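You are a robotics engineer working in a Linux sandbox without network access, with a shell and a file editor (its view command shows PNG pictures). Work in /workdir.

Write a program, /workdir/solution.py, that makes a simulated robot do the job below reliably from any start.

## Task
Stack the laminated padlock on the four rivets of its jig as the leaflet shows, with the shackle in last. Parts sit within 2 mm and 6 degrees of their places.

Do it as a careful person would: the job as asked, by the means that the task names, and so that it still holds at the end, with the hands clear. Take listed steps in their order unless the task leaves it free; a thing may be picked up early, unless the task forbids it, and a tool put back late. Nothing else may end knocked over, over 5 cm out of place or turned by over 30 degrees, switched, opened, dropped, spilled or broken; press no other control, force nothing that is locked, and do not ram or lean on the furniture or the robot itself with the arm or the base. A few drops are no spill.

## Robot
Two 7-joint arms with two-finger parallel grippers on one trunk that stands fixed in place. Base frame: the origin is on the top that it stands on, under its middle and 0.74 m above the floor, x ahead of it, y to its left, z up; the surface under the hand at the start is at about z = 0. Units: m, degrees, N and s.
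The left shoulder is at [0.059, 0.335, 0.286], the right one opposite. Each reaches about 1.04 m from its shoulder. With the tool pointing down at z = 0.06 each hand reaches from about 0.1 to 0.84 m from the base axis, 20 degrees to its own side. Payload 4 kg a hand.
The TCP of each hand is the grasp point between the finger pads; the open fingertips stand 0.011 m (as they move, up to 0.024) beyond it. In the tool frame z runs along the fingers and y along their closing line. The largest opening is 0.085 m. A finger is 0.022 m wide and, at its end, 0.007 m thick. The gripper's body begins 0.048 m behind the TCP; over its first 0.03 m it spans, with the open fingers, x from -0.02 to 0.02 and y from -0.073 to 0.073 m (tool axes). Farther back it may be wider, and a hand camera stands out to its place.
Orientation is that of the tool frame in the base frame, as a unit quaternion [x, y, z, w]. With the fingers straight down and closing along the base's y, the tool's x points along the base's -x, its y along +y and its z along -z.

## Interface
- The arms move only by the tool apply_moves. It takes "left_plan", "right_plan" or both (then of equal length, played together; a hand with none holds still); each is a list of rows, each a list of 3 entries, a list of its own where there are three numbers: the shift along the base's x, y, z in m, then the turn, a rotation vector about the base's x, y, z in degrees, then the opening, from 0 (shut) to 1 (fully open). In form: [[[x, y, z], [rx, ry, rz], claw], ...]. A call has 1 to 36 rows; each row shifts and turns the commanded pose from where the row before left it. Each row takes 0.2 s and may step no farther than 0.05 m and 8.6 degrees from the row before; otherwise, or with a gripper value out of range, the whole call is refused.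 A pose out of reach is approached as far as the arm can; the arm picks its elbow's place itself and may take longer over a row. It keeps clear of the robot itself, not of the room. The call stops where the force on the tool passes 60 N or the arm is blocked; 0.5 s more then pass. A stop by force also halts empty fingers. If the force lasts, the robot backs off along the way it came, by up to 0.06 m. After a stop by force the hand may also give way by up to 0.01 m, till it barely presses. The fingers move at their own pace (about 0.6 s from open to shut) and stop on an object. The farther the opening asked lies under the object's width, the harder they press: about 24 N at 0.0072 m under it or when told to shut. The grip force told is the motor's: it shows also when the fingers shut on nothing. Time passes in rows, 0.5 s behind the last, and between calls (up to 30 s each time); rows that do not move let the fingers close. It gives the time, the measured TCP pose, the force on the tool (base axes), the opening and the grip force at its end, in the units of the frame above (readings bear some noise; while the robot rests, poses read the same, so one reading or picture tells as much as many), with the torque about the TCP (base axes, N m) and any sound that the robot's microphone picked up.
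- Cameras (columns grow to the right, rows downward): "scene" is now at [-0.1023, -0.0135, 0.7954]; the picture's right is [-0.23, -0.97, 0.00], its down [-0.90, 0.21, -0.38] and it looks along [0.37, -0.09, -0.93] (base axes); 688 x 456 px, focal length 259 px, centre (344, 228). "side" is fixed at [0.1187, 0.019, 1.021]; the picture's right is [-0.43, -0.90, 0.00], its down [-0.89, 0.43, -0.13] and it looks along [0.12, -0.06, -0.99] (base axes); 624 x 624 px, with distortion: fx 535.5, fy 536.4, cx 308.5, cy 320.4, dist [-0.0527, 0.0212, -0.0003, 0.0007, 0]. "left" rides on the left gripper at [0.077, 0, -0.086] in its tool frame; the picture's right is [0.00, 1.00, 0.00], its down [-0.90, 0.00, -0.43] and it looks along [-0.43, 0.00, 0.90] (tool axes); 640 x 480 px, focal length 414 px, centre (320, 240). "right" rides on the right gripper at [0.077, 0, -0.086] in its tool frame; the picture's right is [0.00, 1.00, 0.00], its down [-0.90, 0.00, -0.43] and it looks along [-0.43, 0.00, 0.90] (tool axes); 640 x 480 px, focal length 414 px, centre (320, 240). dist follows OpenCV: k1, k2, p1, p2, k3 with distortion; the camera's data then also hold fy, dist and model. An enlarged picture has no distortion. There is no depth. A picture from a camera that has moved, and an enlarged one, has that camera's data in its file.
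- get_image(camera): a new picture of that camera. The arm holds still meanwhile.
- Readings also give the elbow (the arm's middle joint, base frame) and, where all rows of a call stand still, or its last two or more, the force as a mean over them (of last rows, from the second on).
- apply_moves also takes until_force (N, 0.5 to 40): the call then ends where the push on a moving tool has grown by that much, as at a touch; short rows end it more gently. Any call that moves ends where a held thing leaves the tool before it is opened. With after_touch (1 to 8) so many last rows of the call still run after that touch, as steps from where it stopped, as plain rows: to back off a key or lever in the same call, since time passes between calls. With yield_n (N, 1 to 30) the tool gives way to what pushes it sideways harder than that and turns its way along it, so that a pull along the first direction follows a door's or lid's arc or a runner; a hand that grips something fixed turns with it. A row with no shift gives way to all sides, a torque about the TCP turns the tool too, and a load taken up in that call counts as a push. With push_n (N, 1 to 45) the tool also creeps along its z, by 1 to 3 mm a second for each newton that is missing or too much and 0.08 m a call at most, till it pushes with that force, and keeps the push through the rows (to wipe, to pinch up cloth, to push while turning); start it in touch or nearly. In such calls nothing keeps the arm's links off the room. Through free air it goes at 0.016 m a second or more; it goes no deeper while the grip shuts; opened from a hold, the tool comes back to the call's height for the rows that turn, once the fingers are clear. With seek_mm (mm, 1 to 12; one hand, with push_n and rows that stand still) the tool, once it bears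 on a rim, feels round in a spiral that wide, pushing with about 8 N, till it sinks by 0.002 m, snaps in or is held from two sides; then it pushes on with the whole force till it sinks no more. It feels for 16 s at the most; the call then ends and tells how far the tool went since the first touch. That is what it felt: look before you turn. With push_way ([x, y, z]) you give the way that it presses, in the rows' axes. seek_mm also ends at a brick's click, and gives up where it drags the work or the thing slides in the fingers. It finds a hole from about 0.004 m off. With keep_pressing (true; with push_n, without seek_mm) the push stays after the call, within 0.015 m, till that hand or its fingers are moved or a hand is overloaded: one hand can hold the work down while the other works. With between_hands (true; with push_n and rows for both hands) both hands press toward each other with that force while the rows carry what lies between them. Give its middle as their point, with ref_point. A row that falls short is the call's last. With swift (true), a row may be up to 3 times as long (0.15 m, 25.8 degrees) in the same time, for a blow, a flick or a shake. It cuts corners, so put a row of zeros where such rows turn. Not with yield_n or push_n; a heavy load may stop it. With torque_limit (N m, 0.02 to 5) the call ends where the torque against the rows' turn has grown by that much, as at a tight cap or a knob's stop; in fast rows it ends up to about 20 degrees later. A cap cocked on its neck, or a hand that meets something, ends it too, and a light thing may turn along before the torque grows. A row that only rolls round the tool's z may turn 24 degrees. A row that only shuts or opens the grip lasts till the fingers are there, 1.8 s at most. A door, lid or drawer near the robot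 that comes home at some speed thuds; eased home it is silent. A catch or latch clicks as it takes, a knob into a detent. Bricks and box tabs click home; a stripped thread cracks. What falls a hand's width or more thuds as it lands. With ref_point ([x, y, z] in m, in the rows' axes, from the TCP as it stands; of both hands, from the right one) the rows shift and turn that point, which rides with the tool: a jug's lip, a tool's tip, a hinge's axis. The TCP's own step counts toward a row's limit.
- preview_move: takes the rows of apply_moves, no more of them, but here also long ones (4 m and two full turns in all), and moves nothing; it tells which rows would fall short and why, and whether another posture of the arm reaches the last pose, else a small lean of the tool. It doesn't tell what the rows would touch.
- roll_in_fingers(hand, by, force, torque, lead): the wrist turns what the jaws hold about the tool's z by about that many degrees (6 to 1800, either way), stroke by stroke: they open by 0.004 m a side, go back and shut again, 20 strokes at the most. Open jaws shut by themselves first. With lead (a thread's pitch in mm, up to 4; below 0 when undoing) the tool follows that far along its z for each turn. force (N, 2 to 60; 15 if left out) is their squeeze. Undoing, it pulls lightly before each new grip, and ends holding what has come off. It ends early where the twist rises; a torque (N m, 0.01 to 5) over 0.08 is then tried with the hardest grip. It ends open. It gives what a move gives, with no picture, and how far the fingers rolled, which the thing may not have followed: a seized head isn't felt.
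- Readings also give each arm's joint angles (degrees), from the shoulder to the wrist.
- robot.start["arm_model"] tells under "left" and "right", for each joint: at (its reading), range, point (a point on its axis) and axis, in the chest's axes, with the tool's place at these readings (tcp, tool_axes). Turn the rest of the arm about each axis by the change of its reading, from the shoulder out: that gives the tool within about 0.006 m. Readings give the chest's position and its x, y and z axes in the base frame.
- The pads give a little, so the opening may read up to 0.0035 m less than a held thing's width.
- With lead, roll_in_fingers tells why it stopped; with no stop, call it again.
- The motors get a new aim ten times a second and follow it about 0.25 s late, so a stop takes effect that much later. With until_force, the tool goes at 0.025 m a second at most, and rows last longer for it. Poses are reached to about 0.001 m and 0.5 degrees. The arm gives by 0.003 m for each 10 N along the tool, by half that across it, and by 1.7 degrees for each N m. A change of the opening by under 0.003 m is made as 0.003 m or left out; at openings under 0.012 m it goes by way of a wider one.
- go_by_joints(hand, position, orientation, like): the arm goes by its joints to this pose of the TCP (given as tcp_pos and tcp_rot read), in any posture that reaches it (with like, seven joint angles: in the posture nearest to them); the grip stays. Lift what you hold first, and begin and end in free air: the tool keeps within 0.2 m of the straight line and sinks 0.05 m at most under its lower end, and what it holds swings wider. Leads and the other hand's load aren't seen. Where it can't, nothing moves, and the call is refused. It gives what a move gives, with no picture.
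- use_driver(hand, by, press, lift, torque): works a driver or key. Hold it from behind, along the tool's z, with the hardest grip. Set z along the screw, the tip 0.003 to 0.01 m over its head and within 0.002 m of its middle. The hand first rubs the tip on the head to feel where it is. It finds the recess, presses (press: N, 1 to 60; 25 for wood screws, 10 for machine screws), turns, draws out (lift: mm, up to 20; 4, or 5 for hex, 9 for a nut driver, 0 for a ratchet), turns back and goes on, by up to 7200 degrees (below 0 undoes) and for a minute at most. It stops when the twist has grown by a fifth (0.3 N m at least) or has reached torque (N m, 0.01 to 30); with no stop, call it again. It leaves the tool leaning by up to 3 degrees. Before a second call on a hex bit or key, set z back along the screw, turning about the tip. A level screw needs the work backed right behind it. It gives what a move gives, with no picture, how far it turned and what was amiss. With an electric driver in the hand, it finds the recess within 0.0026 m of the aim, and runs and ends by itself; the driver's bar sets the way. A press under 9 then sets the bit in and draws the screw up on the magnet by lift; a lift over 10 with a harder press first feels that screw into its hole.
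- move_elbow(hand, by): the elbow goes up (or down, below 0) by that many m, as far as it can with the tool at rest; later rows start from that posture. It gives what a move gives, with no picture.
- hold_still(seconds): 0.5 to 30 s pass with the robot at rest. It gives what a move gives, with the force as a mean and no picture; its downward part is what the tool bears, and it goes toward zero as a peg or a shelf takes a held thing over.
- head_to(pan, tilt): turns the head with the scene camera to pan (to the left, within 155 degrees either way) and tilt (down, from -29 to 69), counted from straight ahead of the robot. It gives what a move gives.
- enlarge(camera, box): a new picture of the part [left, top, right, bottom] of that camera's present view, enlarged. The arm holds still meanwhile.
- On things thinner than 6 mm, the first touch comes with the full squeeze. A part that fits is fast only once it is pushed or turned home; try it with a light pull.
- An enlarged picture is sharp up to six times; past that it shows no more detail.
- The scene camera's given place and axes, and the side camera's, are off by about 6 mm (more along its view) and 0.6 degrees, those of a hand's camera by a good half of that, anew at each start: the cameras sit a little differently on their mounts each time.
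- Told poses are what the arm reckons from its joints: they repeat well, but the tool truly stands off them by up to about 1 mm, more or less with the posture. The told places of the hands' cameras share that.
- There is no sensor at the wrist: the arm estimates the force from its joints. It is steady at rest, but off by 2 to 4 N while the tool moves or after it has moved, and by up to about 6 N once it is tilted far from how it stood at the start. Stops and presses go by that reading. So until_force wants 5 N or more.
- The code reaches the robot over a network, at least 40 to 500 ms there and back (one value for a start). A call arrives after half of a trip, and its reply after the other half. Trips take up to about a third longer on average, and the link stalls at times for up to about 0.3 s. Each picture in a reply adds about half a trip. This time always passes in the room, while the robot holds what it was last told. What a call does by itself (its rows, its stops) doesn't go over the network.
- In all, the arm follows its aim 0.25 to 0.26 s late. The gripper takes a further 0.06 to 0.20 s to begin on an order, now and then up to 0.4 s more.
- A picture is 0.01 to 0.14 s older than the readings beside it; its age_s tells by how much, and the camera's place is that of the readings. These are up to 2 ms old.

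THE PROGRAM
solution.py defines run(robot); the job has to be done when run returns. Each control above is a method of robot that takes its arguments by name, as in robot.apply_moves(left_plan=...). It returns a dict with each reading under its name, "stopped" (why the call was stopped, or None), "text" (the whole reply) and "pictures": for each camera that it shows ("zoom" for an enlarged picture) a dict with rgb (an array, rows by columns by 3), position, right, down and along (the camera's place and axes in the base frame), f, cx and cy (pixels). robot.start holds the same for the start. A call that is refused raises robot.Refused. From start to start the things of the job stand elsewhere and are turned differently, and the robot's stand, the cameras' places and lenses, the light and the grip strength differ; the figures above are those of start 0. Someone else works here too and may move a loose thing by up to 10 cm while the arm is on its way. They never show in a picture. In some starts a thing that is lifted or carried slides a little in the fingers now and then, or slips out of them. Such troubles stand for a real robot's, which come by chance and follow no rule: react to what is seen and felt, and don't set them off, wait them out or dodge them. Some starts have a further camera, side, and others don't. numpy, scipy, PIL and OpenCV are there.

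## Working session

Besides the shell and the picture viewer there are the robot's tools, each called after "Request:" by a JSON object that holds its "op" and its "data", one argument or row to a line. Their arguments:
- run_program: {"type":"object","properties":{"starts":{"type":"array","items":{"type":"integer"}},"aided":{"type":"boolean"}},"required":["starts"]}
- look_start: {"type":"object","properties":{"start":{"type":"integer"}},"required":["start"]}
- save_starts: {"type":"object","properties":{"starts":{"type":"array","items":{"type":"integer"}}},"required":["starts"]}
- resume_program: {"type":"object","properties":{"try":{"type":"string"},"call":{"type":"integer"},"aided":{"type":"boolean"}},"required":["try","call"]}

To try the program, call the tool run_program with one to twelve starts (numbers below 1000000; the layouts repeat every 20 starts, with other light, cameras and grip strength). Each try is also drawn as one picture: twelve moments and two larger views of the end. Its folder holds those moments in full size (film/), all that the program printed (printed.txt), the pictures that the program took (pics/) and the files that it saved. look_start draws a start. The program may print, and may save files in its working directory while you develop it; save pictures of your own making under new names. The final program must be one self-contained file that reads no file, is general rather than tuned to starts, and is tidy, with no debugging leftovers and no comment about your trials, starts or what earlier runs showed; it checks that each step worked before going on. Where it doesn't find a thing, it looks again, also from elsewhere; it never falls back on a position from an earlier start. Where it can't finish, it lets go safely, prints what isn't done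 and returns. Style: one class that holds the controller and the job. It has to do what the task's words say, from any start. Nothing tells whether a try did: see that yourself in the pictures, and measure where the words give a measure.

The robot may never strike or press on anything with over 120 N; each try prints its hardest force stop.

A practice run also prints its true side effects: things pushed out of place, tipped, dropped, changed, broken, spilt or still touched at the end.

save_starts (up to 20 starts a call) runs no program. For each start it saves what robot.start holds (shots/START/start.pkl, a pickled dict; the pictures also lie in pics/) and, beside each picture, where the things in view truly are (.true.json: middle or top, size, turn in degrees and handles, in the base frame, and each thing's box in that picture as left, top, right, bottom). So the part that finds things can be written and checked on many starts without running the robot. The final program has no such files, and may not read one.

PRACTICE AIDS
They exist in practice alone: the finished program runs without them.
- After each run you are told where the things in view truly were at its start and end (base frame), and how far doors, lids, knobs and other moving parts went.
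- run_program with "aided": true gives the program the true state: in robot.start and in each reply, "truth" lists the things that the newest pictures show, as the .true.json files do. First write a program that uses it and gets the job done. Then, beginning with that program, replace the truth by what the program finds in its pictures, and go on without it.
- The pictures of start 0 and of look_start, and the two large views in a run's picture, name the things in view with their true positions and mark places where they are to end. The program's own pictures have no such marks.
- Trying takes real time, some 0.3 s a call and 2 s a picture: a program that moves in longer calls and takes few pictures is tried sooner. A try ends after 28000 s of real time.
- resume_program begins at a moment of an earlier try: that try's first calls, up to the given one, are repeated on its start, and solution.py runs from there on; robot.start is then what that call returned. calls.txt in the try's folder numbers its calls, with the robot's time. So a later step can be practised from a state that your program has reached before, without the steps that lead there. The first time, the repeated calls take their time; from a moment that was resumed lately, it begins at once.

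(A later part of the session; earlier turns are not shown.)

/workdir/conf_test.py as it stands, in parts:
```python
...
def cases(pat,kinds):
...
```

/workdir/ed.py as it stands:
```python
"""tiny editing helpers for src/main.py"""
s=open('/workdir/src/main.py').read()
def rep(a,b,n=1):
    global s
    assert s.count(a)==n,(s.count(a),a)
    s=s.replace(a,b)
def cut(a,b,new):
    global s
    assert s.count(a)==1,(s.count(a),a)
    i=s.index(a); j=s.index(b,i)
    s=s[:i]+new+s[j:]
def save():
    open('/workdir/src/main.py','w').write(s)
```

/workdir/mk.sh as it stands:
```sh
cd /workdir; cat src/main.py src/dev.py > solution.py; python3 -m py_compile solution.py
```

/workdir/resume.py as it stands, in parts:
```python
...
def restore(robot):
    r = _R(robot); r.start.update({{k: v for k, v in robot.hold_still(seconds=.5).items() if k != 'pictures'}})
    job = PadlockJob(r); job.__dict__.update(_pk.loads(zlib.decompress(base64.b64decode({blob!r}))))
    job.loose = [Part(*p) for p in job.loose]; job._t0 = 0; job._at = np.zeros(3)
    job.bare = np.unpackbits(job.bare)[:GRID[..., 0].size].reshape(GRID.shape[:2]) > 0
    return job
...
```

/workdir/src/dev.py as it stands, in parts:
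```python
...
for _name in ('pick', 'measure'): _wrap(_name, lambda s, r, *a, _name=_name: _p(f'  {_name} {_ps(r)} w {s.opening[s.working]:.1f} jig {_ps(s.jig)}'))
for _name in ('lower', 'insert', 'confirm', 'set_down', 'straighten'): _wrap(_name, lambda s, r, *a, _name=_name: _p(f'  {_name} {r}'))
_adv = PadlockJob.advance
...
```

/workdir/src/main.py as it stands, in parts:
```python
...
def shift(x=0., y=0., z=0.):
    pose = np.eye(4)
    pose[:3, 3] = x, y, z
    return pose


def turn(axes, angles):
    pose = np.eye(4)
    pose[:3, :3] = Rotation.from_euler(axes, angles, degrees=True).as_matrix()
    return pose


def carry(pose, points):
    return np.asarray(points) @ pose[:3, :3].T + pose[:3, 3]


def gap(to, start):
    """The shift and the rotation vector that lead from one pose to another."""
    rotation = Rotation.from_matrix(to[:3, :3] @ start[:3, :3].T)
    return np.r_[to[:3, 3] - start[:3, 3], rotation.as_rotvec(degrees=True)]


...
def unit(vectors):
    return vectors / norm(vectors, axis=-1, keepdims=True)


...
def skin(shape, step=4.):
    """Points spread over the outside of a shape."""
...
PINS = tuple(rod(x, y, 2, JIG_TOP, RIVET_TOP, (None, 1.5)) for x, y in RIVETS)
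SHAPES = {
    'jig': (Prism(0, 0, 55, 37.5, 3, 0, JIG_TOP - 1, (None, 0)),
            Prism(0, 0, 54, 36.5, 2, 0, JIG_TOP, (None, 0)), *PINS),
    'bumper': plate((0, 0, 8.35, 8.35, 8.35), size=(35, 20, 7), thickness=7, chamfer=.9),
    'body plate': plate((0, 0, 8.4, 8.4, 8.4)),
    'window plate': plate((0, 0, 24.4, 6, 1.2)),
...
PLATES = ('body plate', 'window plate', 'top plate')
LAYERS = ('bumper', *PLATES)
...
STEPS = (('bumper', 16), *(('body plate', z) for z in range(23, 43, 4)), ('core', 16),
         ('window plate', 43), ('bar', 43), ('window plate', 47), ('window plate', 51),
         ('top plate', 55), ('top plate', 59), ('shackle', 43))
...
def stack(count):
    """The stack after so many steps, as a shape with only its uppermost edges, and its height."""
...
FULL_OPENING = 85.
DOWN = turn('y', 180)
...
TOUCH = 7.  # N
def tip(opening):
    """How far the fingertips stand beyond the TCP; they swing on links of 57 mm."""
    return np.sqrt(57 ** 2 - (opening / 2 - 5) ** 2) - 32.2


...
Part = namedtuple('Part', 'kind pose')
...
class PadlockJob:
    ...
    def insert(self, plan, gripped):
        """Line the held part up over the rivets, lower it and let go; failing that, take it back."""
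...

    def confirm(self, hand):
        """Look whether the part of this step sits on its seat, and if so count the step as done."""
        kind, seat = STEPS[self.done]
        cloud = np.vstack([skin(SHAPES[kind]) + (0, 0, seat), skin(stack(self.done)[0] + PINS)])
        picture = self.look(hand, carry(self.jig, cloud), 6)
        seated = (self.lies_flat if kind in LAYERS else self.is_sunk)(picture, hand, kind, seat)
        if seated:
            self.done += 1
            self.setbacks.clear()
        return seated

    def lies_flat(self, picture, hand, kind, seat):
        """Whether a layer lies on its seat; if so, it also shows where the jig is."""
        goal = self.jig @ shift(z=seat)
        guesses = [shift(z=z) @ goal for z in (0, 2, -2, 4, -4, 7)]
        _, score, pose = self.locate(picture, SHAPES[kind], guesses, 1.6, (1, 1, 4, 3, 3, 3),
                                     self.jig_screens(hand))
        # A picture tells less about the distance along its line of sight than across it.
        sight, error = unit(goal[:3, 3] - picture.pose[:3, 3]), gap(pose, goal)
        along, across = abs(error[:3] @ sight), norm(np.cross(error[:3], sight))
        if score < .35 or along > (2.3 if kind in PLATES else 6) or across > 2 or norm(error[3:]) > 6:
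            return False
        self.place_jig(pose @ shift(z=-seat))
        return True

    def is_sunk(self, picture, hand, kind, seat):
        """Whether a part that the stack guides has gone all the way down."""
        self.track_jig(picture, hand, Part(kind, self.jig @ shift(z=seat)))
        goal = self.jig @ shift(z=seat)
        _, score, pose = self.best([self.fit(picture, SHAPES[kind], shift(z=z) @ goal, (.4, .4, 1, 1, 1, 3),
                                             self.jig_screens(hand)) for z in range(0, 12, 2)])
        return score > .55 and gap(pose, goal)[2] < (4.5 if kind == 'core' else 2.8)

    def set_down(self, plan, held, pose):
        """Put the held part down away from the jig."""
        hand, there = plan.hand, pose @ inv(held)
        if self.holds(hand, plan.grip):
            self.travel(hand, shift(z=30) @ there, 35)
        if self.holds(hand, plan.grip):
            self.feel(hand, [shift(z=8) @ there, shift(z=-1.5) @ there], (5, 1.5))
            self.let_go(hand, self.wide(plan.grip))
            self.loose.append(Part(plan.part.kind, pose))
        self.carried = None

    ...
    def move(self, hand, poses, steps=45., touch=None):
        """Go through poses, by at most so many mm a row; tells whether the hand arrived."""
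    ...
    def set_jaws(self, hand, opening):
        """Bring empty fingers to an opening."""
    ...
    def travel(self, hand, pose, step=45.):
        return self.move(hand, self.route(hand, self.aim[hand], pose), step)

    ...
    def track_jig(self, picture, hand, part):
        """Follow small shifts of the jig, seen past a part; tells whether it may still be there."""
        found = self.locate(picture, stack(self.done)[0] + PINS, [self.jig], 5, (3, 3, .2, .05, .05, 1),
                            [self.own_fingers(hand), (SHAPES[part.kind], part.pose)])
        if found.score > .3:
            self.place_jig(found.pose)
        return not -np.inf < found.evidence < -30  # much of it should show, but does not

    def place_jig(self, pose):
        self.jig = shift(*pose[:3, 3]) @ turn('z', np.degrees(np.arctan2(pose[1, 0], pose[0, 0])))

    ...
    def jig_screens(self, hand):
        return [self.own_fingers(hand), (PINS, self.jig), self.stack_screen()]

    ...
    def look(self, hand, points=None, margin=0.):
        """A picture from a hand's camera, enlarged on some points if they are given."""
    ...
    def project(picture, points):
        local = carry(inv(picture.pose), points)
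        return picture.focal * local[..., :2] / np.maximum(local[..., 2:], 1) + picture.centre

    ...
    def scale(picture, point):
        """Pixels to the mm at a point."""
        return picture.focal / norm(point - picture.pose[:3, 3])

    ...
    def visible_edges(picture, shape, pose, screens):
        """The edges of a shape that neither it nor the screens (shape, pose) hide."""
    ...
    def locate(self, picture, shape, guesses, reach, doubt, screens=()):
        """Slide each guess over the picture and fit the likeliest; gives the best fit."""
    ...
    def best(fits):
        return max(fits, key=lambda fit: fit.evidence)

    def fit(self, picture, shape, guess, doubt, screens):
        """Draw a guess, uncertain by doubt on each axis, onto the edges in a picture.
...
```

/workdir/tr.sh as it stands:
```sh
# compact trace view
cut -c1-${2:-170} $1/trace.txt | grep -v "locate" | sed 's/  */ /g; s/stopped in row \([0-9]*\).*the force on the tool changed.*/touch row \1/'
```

```bash
cd /workdir; ls runs/023_start6 | grep -v "^p[0-9]"; sh tr.sh runs/023_start6 200 | sed -n '/ADD body plate 39 True/,/ADD core 16 True/p' | cut -c1-190
```

```text
calls.txt
film
film.png
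pics
printed.txt
solution.py
trace.txt
ADD body plate 39 True t=197.0 cpu=13
 plan core [248.7 -78.9 -0. ] right (240, 16, 0) cost 2.0 final True yaw -210>-270 ok True
 recognise p43 core 0.87 [248.2 -77.9 0. 0. -0. -0. ]
 move right t=206.0 ok [-0.4 0.1 -1. -0.1 0. -0. ] F [1.6, -1.4, 2.7] w 26.7 
 squeeze t=207.6 w 16.1 force 39.8
 pick [ 0.4 -0. 42.8 -30. 0. -179.9] w 16.1 jig [385.3 -30.6 -0.7 90. 0. 0. ]
 measure [ 0.4 0.5 42. -30. -0.5 179.3] w 16.1 jig [385.9 -30. -0.3 89.4 0. 0. ]
 move right t=217.6 SHORT [-0.2 0.2 2.7 -0.1 0.1 0.1] F [1.1, -1.5, 4.5] w 16.1 touch row 22
 lower True
 confirm False
 insert None
 scan right (None,) [416.4 -37.2 221.4] missing {'core': 1} leaflet [528.5 -39.9 0. -1. -63. -0. ] mount [[-0.63, 2.86, 1.71, 0.19, -0.08, 0.14], [-0.7, 2.87, 1.66, 0.19, -0.03, 0.15]]
 scan right (None,) [473.2 25.3 269.4] missing {'core': 1} leaflet [527.9 -39.9 0. -1. -63. -0. ] mount [[-0.63, 2.86, 1.71, 0.19, -0.08, 0.14], [-0.7, 2.87, 1.66, 0.19, -0.03, 0.15]]
 scan right (None,) [ 372.9 -115. 269.3] missing {'core': 1} leaflet [528. -39.9 0. -1. -63. -0. ] mount [[-0.63, 2.86, 1.71, 0.19, -0.08, 0.14], [-0.7, 2.87, 1.66, 0.19, -0.03, 0.15]]
 confirm False
 rummage p51 True [405.6 -29.8 14.7 -0. -29.4 1.3]
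ADD core 16 False t=238.4 cpu=28
 plan core [405.6 -29.8 14.7] left (150, 16, 37) cost 24.5 final True yaw 57>90 ok True
 recognise p52 core 0.42 [394. -24.3 18. -4.7 -0.9 -0.2]
 pick None w 27.3 jig [386. -30.2 -0.3 89.5 0. 0. ]
 scan left (None,) [372. -54.3 220.2] missing {'core': 1} leaflet [528. -39.9 0. -1. -63. -0. ] mount [[1.85, 5.79, -2.42, 0.35, 0.23, 0.16], [2.02, 5.62, -2.28, 0.33, 0.11, 0.08]]
 scan left (None,) [430.6 24.3 269.5] missing {'core': 1} leaflet [528. -39.9 0. -1. -63. -0. ] mount [[1.85, 5.79, -2.42, 0.35, 0.23, 0.16], [2.02, 5.62, -2.28, 0.33, 0.11, 0.08]]
 scan left (None,) [ 331.3 -124.2 269.5] missing {'core': 1} leaflet [528. -39.9 0. -1. -63. -0. ] mount [[1.85, 5.79, -2.42, 0.35, 0.23, 0.16], [2.02, 5.62, -2.28, 0.33, 0.11, 0.08]]
 rummage p57 True [388.1 -30.3 40.7 14.5 -28. -5.6]
ADD core 16 False t=276.5 cpu=44
 plan core [388.1 -30.3 40.7] left (150, 16, 10) cost 8.3 final True yaw 71>90 ok True
 recognise p58 core 0.65 [386.4 -31.4 22.9 13.1 -1.9 0.4]
 pick None w 27.3 jig [384.7 -31.8 -0.5 89.6 0. 0. ]
ADD core 16 False t=295.3 cpu=45
 plan core [386.4 -31.4 22.9] left (150, 16, 0) cost 0.7 final True yaw 73>90 ok True
 recognise p59 core 0.54 [387.1 -28.6 17. 18.1 -0. 0. ]
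 move left t=303.2 SHORT [ 0.2 0. 6.4 0.1 -0.2 -0.1] F [0.5, -0.6, 0.9] w 27.3 touch row 17
 move left t=304.7 SHORT [ 0.3 0. 6.4 0.1 -0.2 -0.1] F [0.3, -0.9, 1.1] w 27.3 touch row 4
 pick None w 27.3 jig [384.7 -31.8 -0.5 89.6 0. 0. ]
 scan left (None,) [418.7 -20. 219.9] missing {'core': 1} leaflet [528.1 -39.9 0. -1. -63. -0. ] mount [[1.85, 5.79, -2.42, 0.35, 0.23, 0.16], [2.02, 5.62, -2.28, 0.33, 0.11, 0.08]]
 scan left (None,) [474.4 57.1 269.4] missing {'core': 1} leaflet [527.9 -39.8 0. -1. -63. -0. ] mount [[1.85, 5.79, -2.42, 0.35, 0.23, 0.16], [2.02, 5.62, -2.28, 0.33, 0.11, 0.08]]
 scan left (None,) [377.8 -90.9 269.1] missing {'core': 1} leaflet [527.9 -39.8 0. -1. -63. -0. ] mount [[1.85, 5.79, -2.42, 0.35, 0.23, 0.16], [2.02, 5.62, -2.28, 0.33, 0.11, 0.08]]
 confirm True
ADD core 16 True t=317.0 cpu=47
```

View /workdir/runs/023_start6/film.png

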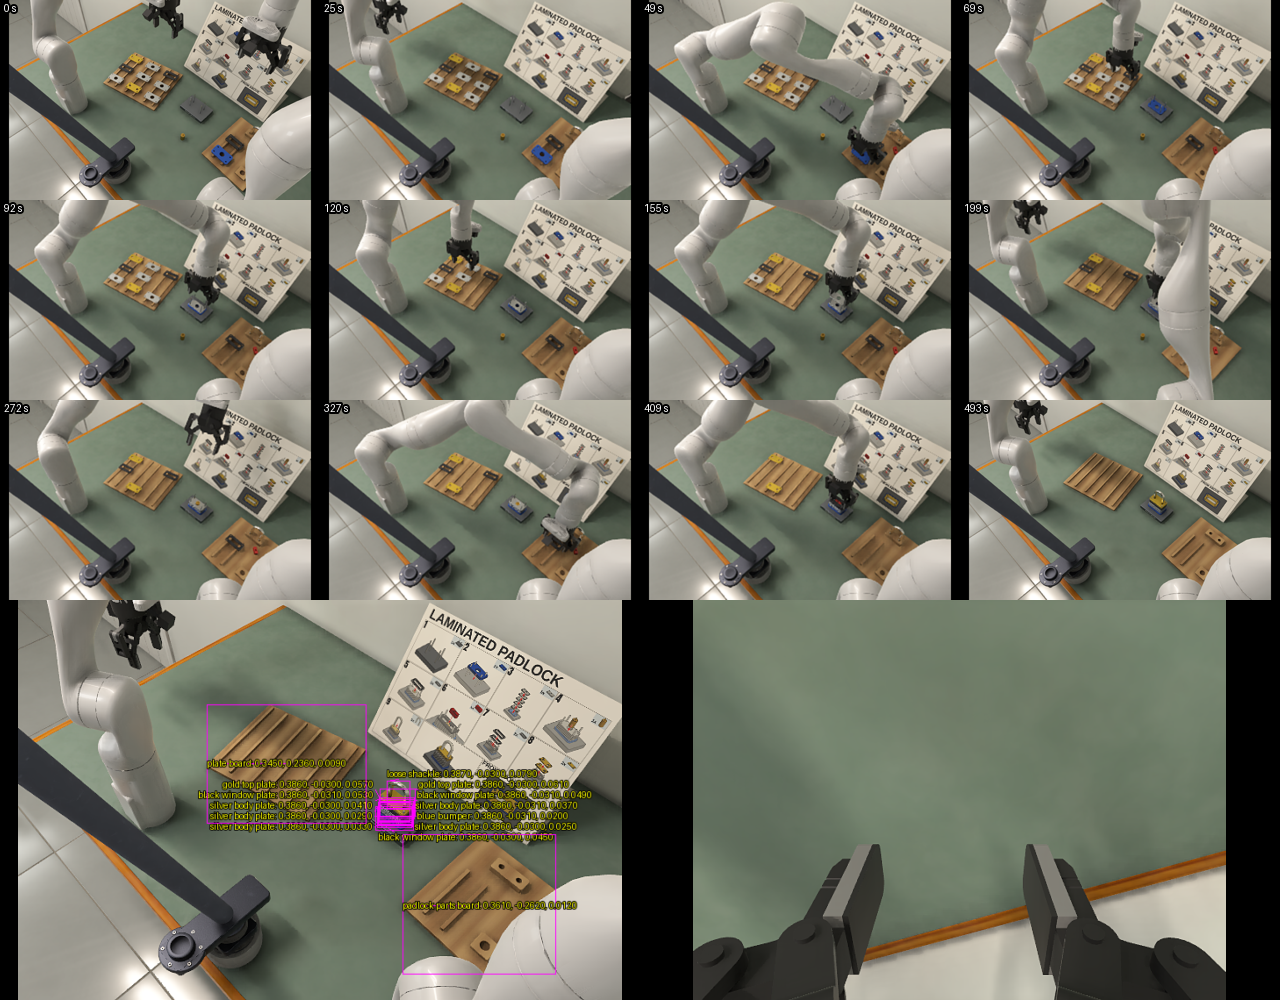

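```bash
cd /workdir && python3 conf_test.py 'runs/023_*' core; cat > /tmp/b.py <<'E'
import sys; sys.path.insert(0,'/workdir')
from conf_test import *
ims=[]
for run,n,job,pic,d,res in list(cases('runs/023_start6',['core']))+list(cases('runs/019_start11',['core'])):
    hand=d['hand']; kind,seat=STEPS[job.done]
    job.track_jig(pic,hand,Part(kind,job.jig@shift(z=seat)))
    goal=job.jig@shift(z=seat)
    c=job.project(pic,carry(goal,(0,0,27))); s=job.scale(pic,goal[:3,3])
    k=500/(40*s); M=np.array([[k,0,250-k*c[0]],[0,k,250-k*c[1]]])
    raw=cv2.warpAffine(pic.rgb[:,:,::-1].copy(),M,(500,500),flags=cv2.INTER_CUBIC); img=raw.copy()
    p,t=job.visible_edges(pic,SHAPES[kind],goal,job.jig_screens(hand))
    for u in job.project(pic,carry(goal,p)): cv2.circle(img,tuple((M@np.r_[u,1]).round().astype(int).tolist()),2,(0,0,255),-1)
    ims.append(np.vstack([raw,img]))
cv2.imwrite('/tmp/o.png',cv2.resize(np.hstack(ims),None,fx=.75,fy=.75,interpolation=cv2.INTER_AREA))
E
python3 /tmp/b.py
```

```text
023_start12 46 core True jig 0.72 [-0.32  0.16  0.35 -0.45] | 0.78/33 [ 0.04 -0.09  0.3   0.3   0.13  0.  ] [33, 32, 26, 13, -15, -18]
023_start17 48 core True jig 0.62 [ 0.26  0.09 -0.34 -0.32] | 0.72/30 [-0.06  0.11  1.58 -0.49 -0.21  0.  ] [27, 29, 28, 8, -16, -21]
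023_start19 47 core True jig 0.59 [ 0.09  0.    0.03 -0.13] | 0.67/25 [ 0.04  0.21  1.6  -0.52  0.24  0.  ] [20, 24, 22, 20, 11, -14]
023_start20 46 core True jig 0.62 [-0.24  0.17  0.29  0.52] | 0.85/39 [ 0.01  0.08  0.06 -0.29  0.17  0.  ] [38, 34, 16, 0, -10, -16]
023_start21 55 core True jig 0.65 [-0.39 -0.2  -0.   -0.27] | 0.78/34 [ 0.1   0.35  2.97 -1.26  0.43 -0.  ] [31, 32, 34, 20, -7, -15]
023_start6 45 core False jig 0.60 [-0.09  0.28  0.35  0.16] | 0.81/38 [-0.1  -0.27  7.47  1.21 -0.42  0.  ] [6, 9, 27, 30, 38, -3]
023_start6 50 core False jig 0.67 [ 1.36  0.43  0.74 -0.05] | 0.80/39 [-0.19 -0.05  7.62  0.33 -0.94 -0.  ] [0, 3, 24, 33, 39, 1]
023_start6 64 core True jig 0.71 [ 1.37 -0.23  0.92 -0.01] | 0.80/36 [-0.15 -0.08  1.52  0.22 -0.57 -0.  ] [33, 35, 16, 3, -18, -16]
```

View /tmp/o.png

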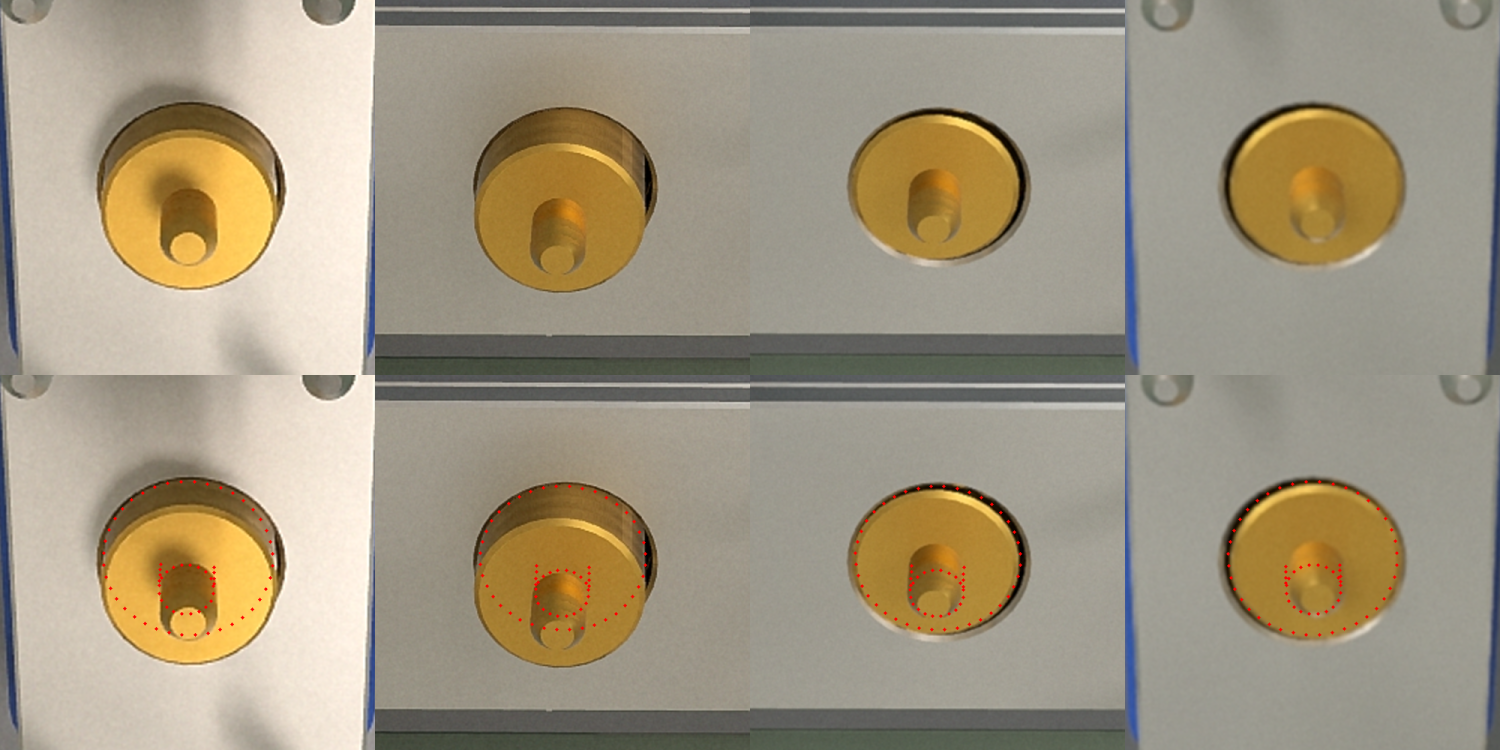

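```bash
cd /workdir && cat > /tmp/e.py <<'E'
import sys; sys.path.insert(0,'/workdir')
from ed import *
cut("    def confirm(self, hand):","    def set_down(",'''    def confirm(self, hand):
        """See that the part of this step is down on its seat, and if so count the step as done."""
        kind, seat = STEPS[self.done]
        cloud = np.vstack([skin(SHAPES[kind]) + (0, 0, seat), skin(stack(self.done)[0] + PINS)])
        judge = self.judge_layer if kind in LAYERS else self.judge_insert
        for last in (False, True):
            there, down = judge(self.look(hand, carry(self.jig, cloud), 6), hand, kind, seat)
            if down or last or not there:
                break
            self.tamp(hand, kind, seat)
        if down:
            self.done += 1
            self.setbacks.clear()
        return down

    def judge_layer(self, picture, hand, kind, seat):
        """Whether a layer is on the rivets, and whether it is down; then it also places the jig."""
        goal = self.jig @ shift(z=seat)
        guesses = [shift(z=z) @ goal for z in (0, 2, -2, 4, -4, 7)]
        _, score, pose = self.locate(picture, SHAPES[kind], guesses, 1.6, (1, 1, 4, 3, 3, 3),
                                     self.jig_screens(hand))
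        # A picture tells less about the distance along its line of sight than across it.
        sight, error = unit(goal[:3, 3] - picture.pose[:3, 3]), gap(pose, goal)
        along, across = abs(error[:3] @ sight), norm(np.cross(error[:3], sight))
        down = score > .35 and along < (2.3 if kind in PLATES else 6) and across < 2 and norm(error[3:]) < 6
        if down:
            self.place_jig(pose @ shift(z=-seat))
        return score > .5 and norm(error[:2]) < 3, down

    def judge_insert(self, picture, hand, kind, seat):
        """Whether a part that the stack guides is in its opening, and whether it is down."""
        self.track_jig(picture, hand, Part(kind, self.jig @ shift(z=seat)))
        goal = self.jig @ shift(z=seat)
        _, score, pose = self.best([self.fit(picture, SHAPES[kind], shift(z=z) @ goal, (.4, .4, 1, 1, 1, 3),
                                             self.jig_screens(hand)) for z in range(0, 14, 2)])
        return score > .55, score > .55 and gap(pose, goal)[2] < (4.5 if kind == 'core' else 2.8)

    def tamp(self, hand, kind, seat):
        """Press a part that stands proud of its seat with the shut fingertips."""
        top = self.jig @ shift(z=seat + skin(SHAPES[kind])[:, 2].max() + tip(0))
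        pose = min((top @ turn('z', yaw) @ DOWN for yaw in (90, -90)), key=partial(self.strain, hand))
        if self.travel(hand, shift(z=40) @ pose):
            self.set_jaws(hand, 0)
            self.move(hand, [shift(z=18) @ pose, shift(z=-2) @ pose], (5, 1.5), 2 * TOUCH)
            self.move(hand, [shift(z=40) @ pose], 10)
            self.set_jaws(hand, FULL_OPENING)

''')
save()
E
python3 /tmp/e.py; sed -i "s/for _name in ('lower', 'insert',/for _name in ('tamp', 'lower', 'insert',/" src/dev.py
cat > exp.py <<'E'
def run(robot):
    job = restore(robot)
    print(job.confirm(job.working), job.done)
E
python3 resume.py runs/023_start6 45 exp.py; cat runs/023_start6/calls.txt | sed -n 112,122p
```

```text
126 220.8 s enlarge

112 197.0 s apply_moves
113 197.1 s enlarge
114 197.8 s preview_move
115 199.3 s apply_moves
116 201.4 s apply_moves
117 201.6 s enlarge
118 206.0 s apply_moves
119 207.6 s apply_moves
120 208.9 s apply_moves
121 212.1 s apply_moves
122 212.2 s enlarge
```

Request:
{"op": "resume_program", "data": {
  "try": "023_start6",
  "call": 126,
  "aided": true
}}

```text
start 6: the program ran to its end; ended at 235 s after 10 calls; force stops 0; side effects: none; picture: runs/024_start6/film.png
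truly, at the start (base frame, m): blue bumper middle [0.291, -0.223, 0.021], turned -93.0 degrees; silver body plate middle [0.294, 0.129, 0.019], turned -78.0 degrees; silver body plate middle [0.415, 0.251, 0.019], turned -78.0 degrees; silver body plate middle [0.255, 0.313, 0.019], turned -78.0 degrees; silver body plate middle [0.364, 0.144, 0.019], turned -78.0 degrees; silver body plate middle [0.345, 0.236, 0.019], turned -78.0 degrees; black window plate middle [0.435, 0.159, 0.019], turned -78.0 degrees; black window plate middle [0.325, 0.328, 0.019], turned -78.0 degrees; black window plate middle [0.363, -0.227, 0.019], turned -93.0 degrees; gold top plate middle [0.275, 0.221, 0.019], turned -78.0 degrees; gold top plate middle [0.396, 0.343, 0.019], turned -78.0 degrees; brass lock core middle [0.249, -0.078, 0.017], turned -32.0 degrees; red locking bar middle [0.39, -0.297, 0.015], turned -135.0 degrees; loose shackle middle [0.433, -0.266, 0.045], turned -93.0 degrees; plate board middle [0.345, 0.236, 0.009], turned -78.0 degrees; laminated padlock leaflet middle [0.623, -0.045, 0.133], turned -91.0 degrees
truly, at the end (base frame, m): blue bumper middle [0.386, -0.031, 0.02], turned -90.0 degrees; silver body plate middle [0.386, -0.03, 0.029], turned -91.0 degrees; silver body plate middle [0.386, -0.03, 0.037], turned -90.0 degrees; silver body plate middle [0.386, -0.03, 0.041], turned -90.0 degrees; silver body plate middle [0.386, -0.03, 0.025], turned -91.0 degrees; silver body plate middle [0.386, -0.03, 0.033], turned -90.0 degrees; black window plate middle [0.435, 0.159, 0.019], turned -78.0 degrees; black window plate middle [0.325, 0.328, 0.019], turned -78.0 degrees; black window plate middle [0.363, -0.227, 0.019], turned -93.0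 degrees; gold top plate middle [0.275, 0.221, 0.019], turned -78.0 degrees; gold top plate middle [0.396, 0.343, 0.019], turned -78.0 degrees; brass lock core middle [0.386, -0.031, 0.033], turned -97.0 degrees; red locking bar middle [0.39, -0.297, 0.015], turned -135.0 degrees; loose shackle middle [0.433, -0.266, 0.045], turned -93.0 degrees; rivet jig middle [0.386, -0.031, 0.034], turned -90.0 degrees; laminated padlock leaflet middle [0.623, -0.045, 0.133], turned -91.0 degrees
True 7
```

```bash
cd /workdir && sh tr.sh runs/024_start6 200; sh mk.sh; cp src/main.py src/main_ctx5a.py
```

```text
 move right t=232.0 ok [-0.1 -0.1 1.5 -0.1 0.2 -0.1] F [1.4, -0.2, 4.5] w 0.0 
 tamp None
 confirm True
```

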